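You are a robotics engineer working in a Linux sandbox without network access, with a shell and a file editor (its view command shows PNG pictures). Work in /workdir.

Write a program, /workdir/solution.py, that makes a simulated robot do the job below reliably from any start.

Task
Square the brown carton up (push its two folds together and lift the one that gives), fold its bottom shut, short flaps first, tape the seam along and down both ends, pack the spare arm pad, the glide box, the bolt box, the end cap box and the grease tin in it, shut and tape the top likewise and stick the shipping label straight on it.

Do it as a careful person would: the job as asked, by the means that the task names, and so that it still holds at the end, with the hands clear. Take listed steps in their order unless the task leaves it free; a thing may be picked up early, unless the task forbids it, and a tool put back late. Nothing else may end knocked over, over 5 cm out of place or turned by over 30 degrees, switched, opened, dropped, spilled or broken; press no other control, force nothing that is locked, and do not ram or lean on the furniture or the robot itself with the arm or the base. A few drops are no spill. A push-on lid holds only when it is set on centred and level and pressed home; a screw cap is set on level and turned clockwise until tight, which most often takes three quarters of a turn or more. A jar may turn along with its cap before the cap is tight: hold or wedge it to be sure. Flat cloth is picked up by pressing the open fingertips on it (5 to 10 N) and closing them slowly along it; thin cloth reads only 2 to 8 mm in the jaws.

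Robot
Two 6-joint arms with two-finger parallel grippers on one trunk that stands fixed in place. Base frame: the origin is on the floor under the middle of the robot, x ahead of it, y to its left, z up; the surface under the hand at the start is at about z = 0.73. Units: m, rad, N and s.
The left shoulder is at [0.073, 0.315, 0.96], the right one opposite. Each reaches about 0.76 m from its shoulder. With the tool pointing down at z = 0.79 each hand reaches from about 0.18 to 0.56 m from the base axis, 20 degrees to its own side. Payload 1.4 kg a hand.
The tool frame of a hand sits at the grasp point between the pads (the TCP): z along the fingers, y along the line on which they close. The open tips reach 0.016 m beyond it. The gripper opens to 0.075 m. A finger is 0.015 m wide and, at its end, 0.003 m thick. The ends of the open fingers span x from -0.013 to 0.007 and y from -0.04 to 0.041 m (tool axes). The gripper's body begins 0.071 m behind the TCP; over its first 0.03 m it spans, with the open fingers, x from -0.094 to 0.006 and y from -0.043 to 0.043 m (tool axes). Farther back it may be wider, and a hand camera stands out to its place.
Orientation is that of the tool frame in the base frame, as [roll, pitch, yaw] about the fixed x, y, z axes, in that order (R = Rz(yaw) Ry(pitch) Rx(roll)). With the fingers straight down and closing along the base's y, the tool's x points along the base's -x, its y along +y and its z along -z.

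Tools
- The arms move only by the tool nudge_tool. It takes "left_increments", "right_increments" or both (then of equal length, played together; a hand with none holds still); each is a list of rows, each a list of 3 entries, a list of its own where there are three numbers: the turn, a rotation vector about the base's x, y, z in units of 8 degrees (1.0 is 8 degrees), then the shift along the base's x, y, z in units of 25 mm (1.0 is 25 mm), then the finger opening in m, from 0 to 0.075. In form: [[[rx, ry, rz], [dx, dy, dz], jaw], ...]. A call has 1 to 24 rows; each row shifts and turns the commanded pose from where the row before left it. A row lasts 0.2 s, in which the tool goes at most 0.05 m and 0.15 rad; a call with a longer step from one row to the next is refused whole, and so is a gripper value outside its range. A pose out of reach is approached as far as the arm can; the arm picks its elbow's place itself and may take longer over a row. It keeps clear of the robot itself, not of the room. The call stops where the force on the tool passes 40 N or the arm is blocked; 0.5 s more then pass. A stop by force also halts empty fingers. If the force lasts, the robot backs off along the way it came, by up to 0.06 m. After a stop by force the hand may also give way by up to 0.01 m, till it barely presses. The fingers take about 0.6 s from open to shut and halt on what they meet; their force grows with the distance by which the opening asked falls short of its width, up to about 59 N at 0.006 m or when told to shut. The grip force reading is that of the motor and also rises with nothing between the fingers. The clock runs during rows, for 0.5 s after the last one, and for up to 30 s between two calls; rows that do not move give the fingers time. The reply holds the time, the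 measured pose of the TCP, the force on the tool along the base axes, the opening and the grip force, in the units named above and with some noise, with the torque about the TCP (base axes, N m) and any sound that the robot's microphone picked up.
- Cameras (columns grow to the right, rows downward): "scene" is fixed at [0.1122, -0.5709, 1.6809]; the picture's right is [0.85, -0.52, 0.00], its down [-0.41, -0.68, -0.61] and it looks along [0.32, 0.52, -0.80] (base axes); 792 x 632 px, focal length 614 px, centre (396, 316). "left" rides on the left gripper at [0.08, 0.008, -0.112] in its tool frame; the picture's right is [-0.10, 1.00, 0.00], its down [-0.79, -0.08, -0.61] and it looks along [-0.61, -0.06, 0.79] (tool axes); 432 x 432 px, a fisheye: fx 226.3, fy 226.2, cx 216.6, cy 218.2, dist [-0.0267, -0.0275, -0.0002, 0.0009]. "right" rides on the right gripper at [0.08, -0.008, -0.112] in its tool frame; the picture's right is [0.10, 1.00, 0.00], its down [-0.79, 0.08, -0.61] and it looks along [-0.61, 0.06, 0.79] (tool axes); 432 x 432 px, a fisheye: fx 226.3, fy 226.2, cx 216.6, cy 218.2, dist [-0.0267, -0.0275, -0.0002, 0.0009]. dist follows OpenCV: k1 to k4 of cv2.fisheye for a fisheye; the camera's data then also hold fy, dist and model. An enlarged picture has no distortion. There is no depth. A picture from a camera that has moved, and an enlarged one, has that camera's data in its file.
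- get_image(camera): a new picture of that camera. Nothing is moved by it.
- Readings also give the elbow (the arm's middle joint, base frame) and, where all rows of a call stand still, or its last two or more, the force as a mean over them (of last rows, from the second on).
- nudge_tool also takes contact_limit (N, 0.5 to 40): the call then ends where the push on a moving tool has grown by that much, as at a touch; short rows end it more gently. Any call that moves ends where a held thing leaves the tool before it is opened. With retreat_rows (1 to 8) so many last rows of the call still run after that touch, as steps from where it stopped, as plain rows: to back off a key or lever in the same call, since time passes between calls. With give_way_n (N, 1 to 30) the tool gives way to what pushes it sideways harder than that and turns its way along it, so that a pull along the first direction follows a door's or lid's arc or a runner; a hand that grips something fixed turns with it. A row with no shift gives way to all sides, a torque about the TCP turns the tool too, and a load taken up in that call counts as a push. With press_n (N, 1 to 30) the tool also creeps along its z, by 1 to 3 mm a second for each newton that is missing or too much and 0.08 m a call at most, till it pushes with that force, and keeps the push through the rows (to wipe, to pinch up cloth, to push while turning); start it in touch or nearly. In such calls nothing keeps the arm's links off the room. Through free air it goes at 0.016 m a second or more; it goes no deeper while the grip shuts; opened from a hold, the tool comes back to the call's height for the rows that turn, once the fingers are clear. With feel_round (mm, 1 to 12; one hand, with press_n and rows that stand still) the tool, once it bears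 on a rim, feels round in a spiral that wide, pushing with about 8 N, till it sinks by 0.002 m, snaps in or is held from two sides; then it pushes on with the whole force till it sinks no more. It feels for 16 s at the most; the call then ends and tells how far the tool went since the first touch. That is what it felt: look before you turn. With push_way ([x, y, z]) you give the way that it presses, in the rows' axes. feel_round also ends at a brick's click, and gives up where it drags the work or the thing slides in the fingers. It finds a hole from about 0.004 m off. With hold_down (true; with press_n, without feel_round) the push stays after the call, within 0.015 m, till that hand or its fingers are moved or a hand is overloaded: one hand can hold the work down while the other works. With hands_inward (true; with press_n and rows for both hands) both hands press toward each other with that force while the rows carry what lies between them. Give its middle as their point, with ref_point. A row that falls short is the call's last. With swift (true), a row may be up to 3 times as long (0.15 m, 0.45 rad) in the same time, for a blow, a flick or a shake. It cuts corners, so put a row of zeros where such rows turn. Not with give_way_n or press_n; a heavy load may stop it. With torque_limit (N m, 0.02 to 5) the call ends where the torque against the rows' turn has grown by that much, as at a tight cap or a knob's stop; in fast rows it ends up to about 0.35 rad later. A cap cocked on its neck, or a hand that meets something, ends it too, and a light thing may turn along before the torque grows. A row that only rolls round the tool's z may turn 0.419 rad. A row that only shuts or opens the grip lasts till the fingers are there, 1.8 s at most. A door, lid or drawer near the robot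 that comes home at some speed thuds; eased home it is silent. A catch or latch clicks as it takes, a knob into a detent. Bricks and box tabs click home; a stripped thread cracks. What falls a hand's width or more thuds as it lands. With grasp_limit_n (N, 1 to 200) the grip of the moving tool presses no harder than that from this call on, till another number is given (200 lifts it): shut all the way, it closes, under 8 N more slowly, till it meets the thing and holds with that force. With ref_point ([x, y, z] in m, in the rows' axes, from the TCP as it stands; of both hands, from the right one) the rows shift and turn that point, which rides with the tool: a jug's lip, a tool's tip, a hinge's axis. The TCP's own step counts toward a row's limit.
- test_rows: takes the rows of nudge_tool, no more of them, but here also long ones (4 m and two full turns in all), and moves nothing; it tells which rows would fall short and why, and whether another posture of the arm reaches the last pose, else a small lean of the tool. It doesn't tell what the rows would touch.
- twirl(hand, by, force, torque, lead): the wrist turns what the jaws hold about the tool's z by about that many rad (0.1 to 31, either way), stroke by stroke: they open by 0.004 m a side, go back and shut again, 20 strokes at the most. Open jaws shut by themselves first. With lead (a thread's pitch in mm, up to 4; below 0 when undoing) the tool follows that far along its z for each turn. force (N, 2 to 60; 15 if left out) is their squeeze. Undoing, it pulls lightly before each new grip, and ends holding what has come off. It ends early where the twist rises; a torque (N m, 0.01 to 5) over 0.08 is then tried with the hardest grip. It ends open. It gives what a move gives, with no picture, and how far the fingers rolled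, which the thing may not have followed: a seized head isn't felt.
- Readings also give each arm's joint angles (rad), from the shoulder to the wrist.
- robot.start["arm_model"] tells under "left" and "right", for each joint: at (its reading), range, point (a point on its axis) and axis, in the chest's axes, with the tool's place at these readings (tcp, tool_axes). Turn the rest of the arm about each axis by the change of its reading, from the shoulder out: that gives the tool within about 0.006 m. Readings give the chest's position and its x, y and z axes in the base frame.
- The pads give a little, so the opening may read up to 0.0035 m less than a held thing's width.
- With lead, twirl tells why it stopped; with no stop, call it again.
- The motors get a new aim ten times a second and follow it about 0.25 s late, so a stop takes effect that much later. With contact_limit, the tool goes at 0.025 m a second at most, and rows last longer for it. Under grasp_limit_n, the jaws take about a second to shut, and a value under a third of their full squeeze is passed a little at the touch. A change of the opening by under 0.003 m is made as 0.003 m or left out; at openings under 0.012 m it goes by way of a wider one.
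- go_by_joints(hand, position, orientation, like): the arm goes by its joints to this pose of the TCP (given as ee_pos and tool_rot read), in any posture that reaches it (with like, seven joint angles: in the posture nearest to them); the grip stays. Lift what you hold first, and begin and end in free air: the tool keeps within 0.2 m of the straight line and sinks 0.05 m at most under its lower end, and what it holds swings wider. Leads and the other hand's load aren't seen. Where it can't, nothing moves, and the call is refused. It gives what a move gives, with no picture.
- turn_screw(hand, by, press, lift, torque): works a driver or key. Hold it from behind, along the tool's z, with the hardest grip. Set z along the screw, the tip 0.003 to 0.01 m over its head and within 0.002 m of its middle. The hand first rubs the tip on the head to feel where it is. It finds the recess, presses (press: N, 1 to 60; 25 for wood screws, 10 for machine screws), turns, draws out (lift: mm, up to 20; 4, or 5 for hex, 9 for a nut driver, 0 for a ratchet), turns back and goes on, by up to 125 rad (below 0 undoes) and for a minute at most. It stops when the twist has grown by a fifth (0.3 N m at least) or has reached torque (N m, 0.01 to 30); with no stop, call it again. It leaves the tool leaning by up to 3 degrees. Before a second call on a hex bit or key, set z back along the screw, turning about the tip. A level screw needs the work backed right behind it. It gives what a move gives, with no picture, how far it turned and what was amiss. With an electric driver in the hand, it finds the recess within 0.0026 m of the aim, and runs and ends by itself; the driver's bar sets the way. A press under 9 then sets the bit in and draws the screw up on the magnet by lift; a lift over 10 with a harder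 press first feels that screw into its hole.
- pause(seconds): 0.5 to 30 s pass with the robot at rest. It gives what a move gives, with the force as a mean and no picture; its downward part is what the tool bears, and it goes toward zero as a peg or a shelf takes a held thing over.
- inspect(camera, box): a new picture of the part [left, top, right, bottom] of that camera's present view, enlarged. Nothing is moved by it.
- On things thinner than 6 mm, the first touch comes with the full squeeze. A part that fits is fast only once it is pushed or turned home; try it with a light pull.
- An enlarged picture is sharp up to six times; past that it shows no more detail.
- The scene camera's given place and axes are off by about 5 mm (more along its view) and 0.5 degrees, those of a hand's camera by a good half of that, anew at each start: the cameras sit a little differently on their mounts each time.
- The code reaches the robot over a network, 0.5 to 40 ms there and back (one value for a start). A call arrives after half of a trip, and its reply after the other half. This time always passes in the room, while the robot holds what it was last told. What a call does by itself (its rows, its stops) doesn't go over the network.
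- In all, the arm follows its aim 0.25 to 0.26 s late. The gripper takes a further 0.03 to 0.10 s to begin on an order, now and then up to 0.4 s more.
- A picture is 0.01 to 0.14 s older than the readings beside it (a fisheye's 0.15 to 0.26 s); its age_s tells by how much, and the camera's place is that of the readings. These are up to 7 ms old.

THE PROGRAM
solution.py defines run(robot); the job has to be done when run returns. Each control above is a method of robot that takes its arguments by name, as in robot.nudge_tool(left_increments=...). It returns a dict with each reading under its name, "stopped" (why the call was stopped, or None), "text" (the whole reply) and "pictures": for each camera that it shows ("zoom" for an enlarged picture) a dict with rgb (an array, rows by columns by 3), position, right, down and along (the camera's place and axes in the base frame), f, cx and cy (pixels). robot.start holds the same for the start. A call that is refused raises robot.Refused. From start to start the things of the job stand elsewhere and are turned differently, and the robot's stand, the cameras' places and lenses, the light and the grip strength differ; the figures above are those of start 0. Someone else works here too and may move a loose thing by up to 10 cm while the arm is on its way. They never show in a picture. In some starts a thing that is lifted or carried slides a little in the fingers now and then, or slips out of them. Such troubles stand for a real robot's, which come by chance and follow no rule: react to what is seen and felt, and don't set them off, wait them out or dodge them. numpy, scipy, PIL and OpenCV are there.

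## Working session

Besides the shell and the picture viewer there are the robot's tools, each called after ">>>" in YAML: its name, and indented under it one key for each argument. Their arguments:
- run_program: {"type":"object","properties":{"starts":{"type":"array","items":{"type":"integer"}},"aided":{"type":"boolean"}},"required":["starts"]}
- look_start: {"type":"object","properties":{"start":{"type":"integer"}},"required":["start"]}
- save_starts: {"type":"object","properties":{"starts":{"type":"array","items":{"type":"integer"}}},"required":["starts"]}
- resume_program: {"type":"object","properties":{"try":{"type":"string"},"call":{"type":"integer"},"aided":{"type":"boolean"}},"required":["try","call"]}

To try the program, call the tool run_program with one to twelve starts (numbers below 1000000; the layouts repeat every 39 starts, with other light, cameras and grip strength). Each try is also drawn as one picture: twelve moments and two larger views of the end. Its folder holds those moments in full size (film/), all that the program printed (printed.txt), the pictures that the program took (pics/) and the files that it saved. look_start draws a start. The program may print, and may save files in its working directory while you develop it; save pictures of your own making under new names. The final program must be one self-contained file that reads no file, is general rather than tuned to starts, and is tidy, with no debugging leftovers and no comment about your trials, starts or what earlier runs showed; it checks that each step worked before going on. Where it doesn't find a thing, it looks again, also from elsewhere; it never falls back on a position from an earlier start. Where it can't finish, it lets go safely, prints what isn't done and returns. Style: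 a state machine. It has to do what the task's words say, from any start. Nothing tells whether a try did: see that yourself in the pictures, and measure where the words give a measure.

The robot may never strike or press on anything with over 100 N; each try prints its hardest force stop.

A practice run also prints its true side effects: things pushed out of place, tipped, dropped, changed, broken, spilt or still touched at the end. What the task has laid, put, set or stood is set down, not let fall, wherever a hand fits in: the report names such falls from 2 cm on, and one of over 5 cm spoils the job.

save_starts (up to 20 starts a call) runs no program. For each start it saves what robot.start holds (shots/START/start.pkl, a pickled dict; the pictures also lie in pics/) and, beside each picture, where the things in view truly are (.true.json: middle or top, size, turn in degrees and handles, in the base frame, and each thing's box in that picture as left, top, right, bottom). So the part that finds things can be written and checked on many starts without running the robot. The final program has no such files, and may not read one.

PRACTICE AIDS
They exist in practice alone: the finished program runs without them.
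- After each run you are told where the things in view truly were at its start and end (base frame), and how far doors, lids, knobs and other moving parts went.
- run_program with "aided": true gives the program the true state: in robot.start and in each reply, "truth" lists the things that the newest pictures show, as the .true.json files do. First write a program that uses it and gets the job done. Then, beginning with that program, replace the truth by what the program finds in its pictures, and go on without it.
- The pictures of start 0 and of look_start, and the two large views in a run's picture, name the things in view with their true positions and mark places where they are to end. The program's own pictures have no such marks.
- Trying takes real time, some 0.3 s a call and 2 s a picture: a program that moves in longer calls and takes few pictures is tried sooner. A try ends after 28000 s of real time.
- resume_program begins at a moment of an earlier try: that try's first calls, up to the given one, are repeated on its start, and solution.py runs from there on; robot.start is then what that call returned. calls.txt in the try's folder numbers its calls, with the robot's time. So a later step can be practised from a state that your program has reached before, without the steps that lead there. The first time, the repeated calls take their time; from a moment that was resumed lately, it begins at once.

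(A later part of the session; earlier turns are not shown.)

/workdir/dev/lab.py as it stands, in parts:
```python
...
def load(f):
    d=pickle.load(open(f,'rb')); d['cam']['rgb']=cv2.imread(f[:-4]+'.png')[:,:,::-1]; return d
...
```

```bash
cd /workdir; cat dev/pc; ls runs/081_start13/film | tr '\n' ' '; python3 - <<'E'
import json,glob
f=sorted(glob.glob('/workdir/shots/0/pics/*.true.json'))[0]; t=json.load(open(f)); t=t['things'] if isinstance(t,dict) else t
print([x for x in t if 'gun' in x['name']])
E
awk '/== tape/{c++} c==3' runs/081_start13/log.txt | grep -E 'held|carton' | cut -c1-170 | head -8; awk '/== tape/{c++} c==3' runs/081_start2/log.txt | grep -E 'held|carton' | cut -c1-170 | head -8
```

```text
#!/usr/bin/env python3
# pc RUN size cols call call ...: sheet of the pictures taken at these calls
exec(open('/workdir/dev/lab.py').read())
run='/workdir/runs/'+sys.argv[1]; s=int(sys.argv[2]); ims=[]
calls=[int(l.split()[0]) for l in open(run+'/calls.txt') if l.split()[0].isdigit() and l.split()[3] in('get_image','inspect')]
files=sorted(f for f in glob.glob(run+'/pics/*.png')); print(len(calls),len(files),[os.path.basename(f) for f in files[:5]])
files=files[len(files)-len(calls):] if len(files)>=len(calls) else files
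calls=calls[len(calls)-len(files):]
for n in sys.argv[4:]:
    f=files[int(np.argmin(np.abs(np.array(calls)-int(n))))]; i=cv2.imread(f); i=cv2.resize(i,None,fx=s/max(i.shape),fy=s/max(i.shape),interpolation=cv2.INTER_AREA); cv2.putText(i,n+' '+os.path.basename(f),(3,14),0,.5,(0,255,255)); ims.append(i)
sheet(ims,int(sys.argv[3]))
00_0s.png 01_55s.png 02_104s.png 03_150s.png 04_238s.png 05_354s.png 06_540s.png 07_748s.png 08_932s.png 09_1090s.png 10_1342s.png 11_1536s.png [{'name': 'red tape gun', 'centre': [0.506, -0.321, 0.771], 'size': [0.307, 0.125, 0.058], 'yaw': -1.0, 'tilt': 0, 'foot_top_z': [0.742, 0.8], 'handles': [[0.412, -0.337, 0.771]], 'box': [0, 211, 40, 279]}]
804 held met [0.47] moved [ 0.6 -0.7 0.4] turned [ 0.3 -0.7 -0.6] gun at 0.615 -0.185 0.934 -52 err 3.8 0.0 1.3 mm -50.2 deg
804 carton met [0.59] at 0.451 -0.048 49 open 92 flaps 93/90/92/90 err [-0.8 0.1 0.6] -0.5 tilt 0 open 88.7 bot 90/90/90/90 top 90/91/90/92
811 held met [0.54] moved [1.3 0.1 1.1] turned [-0.2 1.9 -0.1] gun at 0.615 -0.186 0.935 -93 err 2.7 -1.7 0.2 mm -88.5 deg
811 carton met [0.35 0.35] at 0.449 -0.046 49 open 92 flaps 89/90/90/90 err [-4. 2.3 0.6] 0.1 tilt 0 open 88.7 bot 90/90/90/90 top 90/90/90/92
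840 held met [0.42 0.42 0.42 0.15 0.05] moved [-0.5 -0.1 3.8] turned [-0.1 1.5 -0.6] gun at 0.480 -0.065 0.991 -59 err 3.7 -0.7 -2.0 mm -33.1 deg
840 carton met [0.63] at 0.464 -0.057 48 open 92 flaps 89/90/91/90 err [1.6 0.3 0.6] -0.8 tilt 0 open 88.7 bot 90/90/90/90 top 90/91/90/92
881 carton met [0.73] at 0.461 -0.056 49 open 92 flaps 91/90/91/90 err [-1.2 0.3 0.7] -0.3 tilt -0 open 88.7 bot 90/90/90/90 top 90/90/90/92
885 held met [0.42 0.41 0.31 0.10 0.06] moved [-1.6 0.9 0.5] turned [ 0.2 -1.7 0.6] gun at 0.356 -0.513 0.818 37 err 3.7 -0.8 -0.4 mm 0.8 deg
458 held met [0.54] moved [-1.3 -1. 2.8] turned [ 0.5 -0.6 -0.2] gun at 0.599 -0.166 1.019 -49 err 3.2 1.5 2.0 mm 57.8 deg
458 carton met [0.59] at 0.426 -0.042 53 open 89 flaps 88/90/89/90 err [1.6 2. 0.9] 0.2 tilt 0 open 88.4 bot 90/93/90/93 top 2/-0/1/-0
464 held met [0.42 0.45 0.46 0.08 0.07] moved [ 1.8 -0.1 5.6] turned [-0.3 5.5 -0.1] gun at 0.599 -0.168 1.019 -111 err 3.1 -0.1 -0.9 mm -36.9 deg
464 carton met [0.43 0.43] at 0.426 -0.038 52 open 89 flaps 90/90/90/90 err [-0.8 5.3 0.8] -0.7 tilt 0 open 88.4 bot 90/93/90/93 top 2/-0/1/-0
493 held met [0.43 0.43 0.41 0.17 0.07] moved [-0.7 0. -2.9] turned [-0.1 -2.7 -0.3] gun at 0.456 -0.052 1.073 -27 err 1.9 1.6 -4.5 mm -21.6 deg
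493 carton met [0.42 0.42] at 0.439 -0.047 53 open 89 flaps 89/90/90/90 err [2.9 3.4 0.7] 0.3 tilt 0 open 88.4 bot 90/93/90/93 top 2/-0/1/-0
533 carton met [0.69] at 0.433 -0.049 53 open 89 flaps 88/90/90/89 err [-0.3 1.5 0.7] -0.2 tilt -0 open 88.4 bot 90/93/90/93 top 1/-0/1/-0
536 held met [0.48] moved [ 0.4 -0.3 -0. ] turned [ 0.1 -1.4 0.4] gun at 0.376 -0.468 0.822 45 err 4.5 0.5 -0.6 mm 0.9 deg
```

```bash
cd /workdir && wc -l src/*.py && grep -n "def \|^class " src/job.py
```

```text
   321 src/arms.py
    57 src/body.py
   222 src/eyes.py
   120 src/geometry.py
   863 src/job.py
   121 src/poses.py
   112 src/shapes.py
   262 src/vision.py
  2078 total
30:def packing_grips(name):
37:class Job:
40:    def __init__(self, robot):
46:    def unpacked(self):
49:    def end(self):
52:    def travel(self, goals, jaws=None):
62:    def park(self, *hands):
65:    def look_at_carton(self, *hands, **unsure):
69:    def go_to_carton(self, goals, jaws, **unsure):
77:    def look_at(self, name, *hands, sure=True):
80:    def look_at_board(self, guess):
90:    def expect(self, **changes):
94:    def corridor(self, x):
104:    def flat_place(self):
111:    def station(self):
117:    def gun_rest(self):
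126:    def take(self, hand, name, grips):
156:    def put(self, hand, pose, wider):
169:    def move_gun(self, pose, grips=(CARRYING_GRIP, TAPING_GRIP)):
183:    def haul(self, spots, start, goal, press):
187:        def lags():
203:    def drag(self, hands, spots, start, goal, weight):
212:    def move_board(self, goal):
218:        def tip(hand, place, height):
230:    def clasp(self, height, goal, goal_height):
237:        def tips(hand, place, height, out=0.0, spin=0):
246:    def inward(self, force):
251:    def unclasp(self):
256:    def slide(self, goal, slack=1):
270:    def survey(self):
296:    def turn_gun(self):
301:    def centre(self):
306:        def tips(hand, place, height, lean=None):
322:    def at_fold(self, hand, place, y, z):
328:    def touch_down(self, place, spots):
337:    def squeeze(self):
343:        def at(hand):
359:        def press(force, openings, step=0.008):
387:    def square_up(self):
392:        def held(place, opening, out=0.0):
431:    def stand_up(self):
442:        def hold(hand, angle, lift, slope=None):
445:        def carry(stages):
468:    def bend(self, short, at, centre, strokes):
485:    def expect_flaps(self):
490:    def fold_short(self):
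495:        def at(hand, angle, reach, *off):
519:    def fold_long(self):
524:        def at(hand, angle, reach, *off):
539:    def tape(self):
547:        def aim(y, z, pitch):
550:        def look():
557:        def roll(stations, push, hold=None):
613:    def lay_gun(self):
621:    def turn_over(self):
644:    def fetch_board(self):
652:        def ease(pull, others=()):
655:        def room(place):
667:    def pack(self):
673:        def spot():
677:        def over(pose, *heights):
698:    def return_board(self):
707:    def turn_carton(self):
714:    def return_gun(self):
720:    def label(self):
724:        def spot():
727:        def at(label, back, up, grip):
757:    def press_label(self):
761:        def tips(along, height):
776:    def let_go(self):
793:    def search(self, name):
805:    def recover(self):
823:    def take_stock(self):
834:    def give_up(self):
847:def run(robot):
```

```bash
cd /workdir && sed -n 1,300p src/job.py
```

```text
# ---------------------------------------------------------------- the job

LEANS = range(4, 60, 2)
PIVOT, RETRIES = 0.036, 3
SHUT = dict(left=0, right=0)
# For each thing that is picked up: its width between the jaws, its weight and the squeeze that it bears.
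HANDLING = {'gun': (0.022, 4.3, 200), 'spare arm pad': (0.05, 2.0, 20), 'glide box': (0.05, 2.4, 12),
            'bolt box': (0.04, 1.0, 12), 'end cap box': (0.04, 2.0, 12), 'grease tin': (0.052, 1.0, 12)}
# The load goes in as two stacks in the middle, out of the flaps' way. For each thing: its place in the carton, and
# the hand's lean and offset on it with which both the wrist and the camera clear the short flaps.
PACKING = {'spare arm pad': ((0.034, -0.02, 0.0), 14, 0.006), 'glide box': ((-0.034, -0.007, 0.0), 7, 0.01),
           'bolt box': ((0.034, -0.003, 0.024), 0, 0.006), 'end cap box': ((-0.034, -0.002, 0.038), 7, 0.011),
           'grease tin': ((0.034, -0.002, 0.054), 0, 0.002)}
STEPS = (('square the carton up', 'fold the bottom shut', 'tape the bottom') + tuple(f'pack the {name}' for name in ITEMS)
         + ('put the order board back', 'fold the top shut', 'tape the top', 'put the tape gun back', 'stick the label on'))
# The strokes that fold two opposite flaps, the left hand's and the right hand's. For each: the flap's angle,
# how far from its crease it is pushed, and how hard. Each hand braces the carton against the other.
SHORT_STROKES = np.array([[key, key] for key in ((0, 0.068, 0), (18, 0.067, 3), (45, 0.064, 3.3), (75, 0.061, 3.3),
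                                                 (110, 0.058, 3), (140, 0.056, 2.5))])
LONG_STROKES = np.array([[(0, 0.075, 0), (0, 0.05, 0)], [(16, 0.075, 5.2), (10, 0.05, 5)], [(34, 0.074, 5.4), (10, 0.05, 4.5)],
                         [(24, 0.074, 2), (4, 0.05, 2)], [(24, 0.05, 2), (4, 0.075, 1.5)], [(30, 0.05, 6), (16, 0.075, 5.2)],
                         [(30, 0.05, 5), (50, 0.072, 5.5)], [(20, 0.052, 1), (36, 0.072, 1.5)], [(20, 0.077, 1), (36, 0.074, 1.5)],
                         [(32, 0.075, 5.4), (48, 0.073, 5.2)], [(50, 0.072, 5.6), (52, 0.07, 5.6)],
                         [(70, 0.068, 5.8), (70, 0.067, 5.8)], [(90, 0.066, 6), (90, 0.066, 6)]])
KEPT_BEND = 0.61


def packing_grips(name):
    """The ways to hold a thing across its width."""
    (body,), (_, lean, offset) = SHAPES[name], PACKING[name]
    grip = tool((offset, 0, 2 * body.half[2] + 0.002), (np.tan(lean * DEG), 0, -1), -X)
    return [turn(a * DEG * Z) @ grip for a in range(0, 360, 45 if body.disc else 180)]


class Job:
    """The states of the job: each does one step, checks it and names the next."""

    def __init__(self, robot):
        self.arms = Arms(robot)
        self.eyes = Eyes(robot, self.arms)
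        self.home, self.done, self.tries, self.failed = {}, set(), Counter(), None
        self.bent = np.zeros((2, 2))

    def unpacked(self):
        return [name for name in ITEMS if name not in self.eyes.load]

    def end(self):
        return 'top' if self.eyes.carton.stance == ON_BOTTOM else 'bottom'

    def travel(self, goals, jaws=None):
        """Moves through free air, keeping high beyond the order board, where other things lie."""
        held = [self.arms[hand].held.name for hand in HANDS if self.arms[hand].held]
        beyond = box(shift(0.6, self.eyes.things.get('order board', shift(Y))[1, 3] + 0.45, TABLE), (0.8, 0.4, 0.26), GREY)
        obstacles = self.eyes.parts(*held) + self.eyes.leaflet + [beyond]
        if not self.arms.travel(goals, obstacles, jaws):
            self.arms.travel({hand: park(hand) for hand in HANDS}, obstacles)
            if not self.arms.travel(goals, obstacles, jaws):
                raise Trouble('no free way for the arms')

    def park(self, *hands):
        self.travel({hand: park(hand) for hand in hands})

    def look_at_carton(self, *hands, **unsure):
        views = self.eyes.overlook(self.eyes.carton.middle()[:3, 3], 0.3) + self.eyes.look(*hands)
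        return self.eyes.find_carton(views, **unsure)

    def go_to_carton(self, goals, jaws, **unsure):
        """Takes the hands to the carton, and finds it from there, where it should still be."""
        before = self.eyes.carton.place
        self.travel(goals, jaws)
        if pieces_between(before, self.look_at_carton(*HANDS, **unsure).place, 0.025, 0.2) > 1:
            raise Trouble('the carton has been moved')
        return self.eyes.carton

    def look_at(self, name, *hands, sure=True):
        return self.eyes.find(name, self.eyes.overlook(self.eyes.things[name][:3, 3], 0.25) + self.eyes.look(*hands), sure)

    def look_at_board(self, guess):
        """Finds the order board near a guess; what lies on it has gone along."""
        things = self.eyes.things
        before, things['order board'] = things['order board'], guess
        riders = {name: inv(before) @ things[name] for name in self.unpacked() if things[name][2, 3] > TABLE + BOARD / 2}
        things.update({name: guess @ pose for name, pose in riders.items()})
        board = self.look_at('order board', 'left', sure=False)
        things.update({name: board @ pose for name, pose in riders.items()})
        return board

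    def expect(self, **changes):
        """Notes what a move should have made of the carton, for the next look to start from."""
        self.eyes.carton = self.eyes.carton._replace(**changes)

    def corridor(self, x):
        """The place midway between the two boards at x, turned along them."""
        lines = []
        for name, side in (('order board', 1), ('packing board', -1)):
            board = self.eyes.things[name]
            slope = np.tan(heading(board))
            across = SHAPES[name][0].half[1] * np.hypot(1, slope)
            lines.append((board[1, 3] + slope * (x - board[0, 3]) - side * across, np.arctan(slope)))
        return level(x, *np.mean(lines, 0))

    def flat_place(self):
        """Where the carton is opened: between the boards, and as far off as suits the arms and the leaflet allows."""
        edge = chain((CREASES[0] + FLAP, RIGHT_FOLD, 0.005), (CREASES[0] + FLAP, LEFT_FOLD, 0.005), 0, 40)
        ways = [(x, 0) for x in np.linspace(0.548, 0.504, 12)] + [(0.504 + 0.002 * a, -a) for a in range(3, 19, 3)] + [(0.495, 0)]
        places = [self.corridor(x) @ turn(a * DEG * Z) @ shift(0, WIDTH / 2 - 0.004, 0) for x, a in ways]
        return max(places, key=lambda place: min(clearance(moved(place, edge), self.eyes.leaflet), 0.007))

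    def station(self):
        """Where the carton stands while it is shut and taped: there both hands get at its flaps and its seam."""
        x, aside = (0.42, 0) if self.unpacked() else (0.46, -0.04)
        y = np.clip(self.corridor(0.45)[1, 3] + aside, -0.05, 0.04)
        return level(x, y, (54 + 130 * y) * DEG)

    def gun_rest(self):
        """Where the gun lies between its uses: on its board and across the arm, so that it can be taken either way round."""
        things, rests = self.eyes.things, []
        for across in np.linspace(-0.005, 0.035, 9):
            x, y, z = apply(things['packing board'], (-0.115, across, BOARD + GUN_HEIGHT))
            bearing = np.arctan2(y - SHOULDER['right'][1], x - SHOULDER['right'][0])
            rests.append(level(x, y, bearing + 67 * DEG, z) @ shift(-SHAPES['gun'][0].pose[:3, 3] * [1, 1, 0]))
        return max(rests, key=lambda rest: min(clearance(moved(rest, GUN_BALLS), placed(things['feeder'], SHAPES['feeder'])), 0.01))

    def take(self, hand, name, grips):
        """Picks a thing up from above, by that one of the grips which the arm reaches best."""
        arms, arm = self.arms, self.arms[hand]
        width, weight, squeeze = HANDLING[name]
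        others = self.eyes.parts(name, 'order board', 'packing board')
        for _ in range(3):
            pose = self.eyes.things[name]
            grip = max(grips, key=lambda grip: arm.ease(pose @ grip, others))
            angles = arm.angles(pose @ grip)[0]
            jaw = max(np.linspace(0.075, min(width + 0.028, 0.075), 4), key=lambda jaw: min(clearance(arm.balls(angles, jaw), others), 0.002))
            self.travel({hand: arm.above(pose @ grip, 0.08)}, {hand: jaw})
            goal = self.look_at(name, hand) @ grip
            if pieces_between(pose @ grip, goal, 0.02, 0.25) == 1:
                break
        for height, step in ((0.04, 0.02), (0.0, 0.01)):
            arms.move({hand: raised(goal, height)}, step)
            say('down%.0f' % (jaw * 1000), hand)  # dev
            if np.linalg.norm((arms.pose(hand) - goal)[:3, 3] - height * Z) > 0.014:
                raise Trouble(f"the jaws don't get round the {name}")
            arms.settle(hand)
        self.home.setdefault(name, self.eyes.things[name])
        arms.stay(5, jaws={hand: 0}, grasp_limit_n=squeeze)
        say('grip', hand)  # dev
        if abs(arms.opening(hand) - width) > 0.006:
            raise Trouble(f'the jaws missed the {name}')
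        # The jaws have brought the thing to their middle; along and across them it has stayed where it was.
        seat = shift(apply(inv(arms.pose(hand)), goal[:3, 3]) * (1, 0, 1)) @ inv(grip)
        arm.held = Held(name, seat, GUN_BALLS if name == 'gun' else cover(SHAPES[name][0]), weight)
        arms.move({hand: arm.above(arm.goal, 0.05)})

    def put(self, hand, pose, wider):
        """Sets down what a hand holds close over its place, and opens the jaws by so much."""
        arms, arm = self.arms, self.arms[hand]
        name, goal = arm.held.name, pose @ inv(arm.held.pose)
        arms.move({hand: raised(goal, 0.012)}, 0.018)
        arms.settle(hand)
        arms.move({hand: raised(goal, -0.003)}, 0.006)
        say('set', hand)  # dev
        if (arms.pose(hand) - goal)[2, 3] > 0.016:
            raise Trouble(f'something is in the way of the {name}')
        self.eyes.things[name], arm.held, arm.point = pose, None, TIP * Z
        arms.stay(3, jaws={hand: HANDLING[name][0] + wider})

    def move_gun(self, pose, grips=(CARRYING_GRIP, TAPING_GRIP)):
        """Lays the gun at a place, unless it lies there."""
        arm = self.arms['right']
        if not arm.held:
            if pieces_between(self.look_at('gun', 'right'), pose, 0.02, 0.2) == 1:
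                return
            self.take('right', 'gun', grips)
        self.travel(dict(right=arm.above(pose @ inv(arm.held.pose), 0.05)))
        self.eyes.find_held('right', self.eyes.overlook(pose[:3, 3], 0.25) + self.eyes.look('right'))
        self.put('right', pose, 0.028)
        self.arms.move(dict(right=arm.above(arm.goal, 0.08)))
        if pieces_between(self.look_at('gun', 'right'), pose, 0.025, 0.3) > 1:
            raise Trouble("the gun doesn't lie where it was set")

    def haul(self, spots, start, goal, press):
        """Takes a thing over the table from start to goal by fingertips at spots(hand, place), which push as press() tells."""
        arms, hands = self.arms, list(press())

        def lags():
            return np.array([(arms[h].goal - arms.pose(h))[:3, 3] * [1, 1, 0] for h in hands])

        arms.play({h: [spots(h, start)] * 4 for h in hands}, pushes=press())
        count, at_rest, pulls = pieces_between(start, goal, 0.03, 0.15), lags(), np.zeros((len(hands), 3))
        for k in range(count + 4):
            places = [blend(start, goal, min(1, (k + i / 3) / count)) for i in (1, 2, 3)]
            arms.play({h: [spots(h, place) for place in places] for h in hands}, rest=0,
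                      pushes={h: press()[h] + pull for h, pull in zip(hands, pulls)})
            note('  haul', lag=((lags() - at_rest) * 1000).round()[:, :2].ravel(), pull=pulls[:, :2].ravel())  # dev
            if k >= count - 1 and np.abs(lags() - at_rest).max() < 0.006:
                break
            # The harder a hand presses, the softer its wrist is sideways.
            pulls = np.clip(pulls + 380 / np.linalg.norm(press()[hands[0]]) * (lags() - at_rest), -6, 6)
        arms.ease_off(*hands)

    def drag(self, hands, spots, start, goal, weight):
        """Drags a flat thing under fingertips that spots(hand, place, height) sets on it."""
        arms, press = self.arms, 3 + weight
        arms.move({h: [spots(h, start, 0.015), spots(h, start, -0.002)] for h in hands}, 0.012)
        ways = {h: (spots(h, goal, 0) - spots(h, start, 0))[:3, 3] * [1, 1, 0] for h in hands}
        pushes = {h: 0.28 * (press + weight) * way / max(np.linalg.norm(way), 0.02) - press * Z for h, way in ways.items()}
        self.haul(lambda h, place: spots(h, place, -0.002), start, goal, lambda: pushes)
        arms.move({h: arms[h].above(arms.pose(h), 0.06) for h in hands})

    def move_board(self, goal):
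        """Drags the order board, with what lies on it, under a fingertip set where there is room."""
        arm, before, parts = self.arms['left'], self.eyes.things['order board'], self.eyes.parts('order board')
        spots = [np.sign(before[0, 0]) * vec(x, y, 0) for x in np.linspace(0, -0.075, 11) for y in (0, -0.012, 0.012)]
        spot = max(spots, key=lambda spot: min(clearance(moved(before, np.array([[*spot[:2], 0.03, 0]])), parts), 0.04))

        def tip(hand, place, height):
            point = apply(place, spot + (BOARD + height) * Z)
            return arm.eased(lambda lean: slanted(hand, np.eye(4), point, lean, 0, Y if goal[1, 3] < 0.33 else -Y))

        self.travel(dict(left=tip('left', before, 0.06)), dict(left=0))
        start = self.look_at_board(before)
        if pieces_between(start, before, 0.012, 0.1) > 1:
            raise Trouble('the order board has been moved')
        self.drag(['left'], tip, start, goal, 4.5 + sum(HANDLING[name][1] for name in self.unpacked()))
        if pieces_between(self.look_at_board(blend(start, goal, 0.7)), goal, 0.025, 0.3) > 1:
            raise Trouble("the order board didn't follow")

    def clasp(self, height, goal, goal_height):
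        """Sets both hands' fingertips on the long walls of the standing carton. Returns their poses by place and height."""
        arms, place = self.arms, self.eyes.carton.place
        ends = ((place, height), (goal, goal_height))
        swings = {h: arms[h].easiest(lambda s: [on_long_wall(h, *end, s) for end in ends], sorted(range(-40, 75, 5), key=lambda s: abs(s - first)))
                  for h, first in (('left', 45), ('right', 20))}

        def tips(hand, place, height, out=0.0, spin=0):
            return on_long_wall(hand, place, height, swings[hand] - SIDE[hand] * spin, out)

        place = self.go_to_carton({h: tips(h, place, height + 0.02, 0.03) for h in HANDS}, SHUT, flaps=0.05).place
        arms.move({h: tips(h, place, height, 0.015) for h in HANDS})
        arms.settle(*HANDS)
        arms.move({h: tips(h, place, height) for h in HANDS}, 0.008)
        return tips

    def inward(self, force):
        """Pushes of the two hands toward each other."""
        way = unit(self.arms.tip('right') - self.arms.tip('left'))
        return dict(left=force * way, right=-force * way)

    def unclasp(self):
        arms, out = self.arms, self.inward(-0.025)
        arms.ease_off(*HANDS)
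        arms.move({h: [shift(out[h] + up * Z) @ arms[h].goal for up in (0.003, 0.03)] for h in HANDS})

    def slide(self, goal, slack=1):
        """Slides the standing carton to a place, unless it is there."""
        for _ in range(3):
            if pieces_between(self.eyes.carton.place, goal, 0.012 * slack, 0.09 * slack) == 1:
                return
            height = 0.08 if self.eyes.carton.stance == ON_BOTTOM else 0.15
            tips = self.clasp(height, goal, height)
            self.haul(lambda h, place: tips(h, place, height), self.eyes.carton.place, goal, lambda: self.inward(8))
            self.unclasp()
            self.expect(place=goal)
            self.look_at_carton(*HANDS, flaps=0.05)
        if pieces_between(self.eyes.carton.place, goal, 0.025, 0.17) > 1:
            raise Trouble("the carton doesn't slide to its place")

    def survey(self):
        """Finds everything, and learns from the same pictures how arms and cameras stray."""
        arms, eyes = self.arms, self.eyes
        self.park(*HANDS)
        views = eyes.look(*CAMERAS)
        eyes.first_look(views)
        eyes.calibrate(views, (14, 10, 7, 5, 3))
        eyes.find_small_things(views)
        middle = eyes.carton.middle()[:3, 3]
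        for view in SURVEY:
            self.travel({h: arms[h].eased(lambda more: survey_pose(h, middle, view, more), range(0, 50, 5)) for h in HANDS})
            views += eyes.look(*HANDS)
        self.travel({hand: park(hand) for hand in HANDS}, SHUT)
        for hand in HANDS:
            eyes.sight_fingertips(hand, views)
        for pose in (eyes.carton.middle(), eyes.things['order board'], eyes.things['packing board']):
            views += eyes.overlook(pose[:3, 3], 0.25)
        eyes.calibrate(views, (10, 7, 5, 3))
        eyes.find_small_things(views[:3] + views[-5:])
        met = eyes.calibrate(views, (4, 3, 2, 1.5, 1.3))
        note('survey', met=met, views=views)  # dev
        if met < WELL_MET:
            raise Trouble("the pictures don't agree")
        eyes.find_leaflet(views[:3] + views[-5:], views)
        return 'turn_gun'

    def turn_gun(self):
        """Turns the gun on its board, out of the carton's way and to where it can be taken for taping."""
        self.move_gun(self.gun_rest())
        return 'centre'
```

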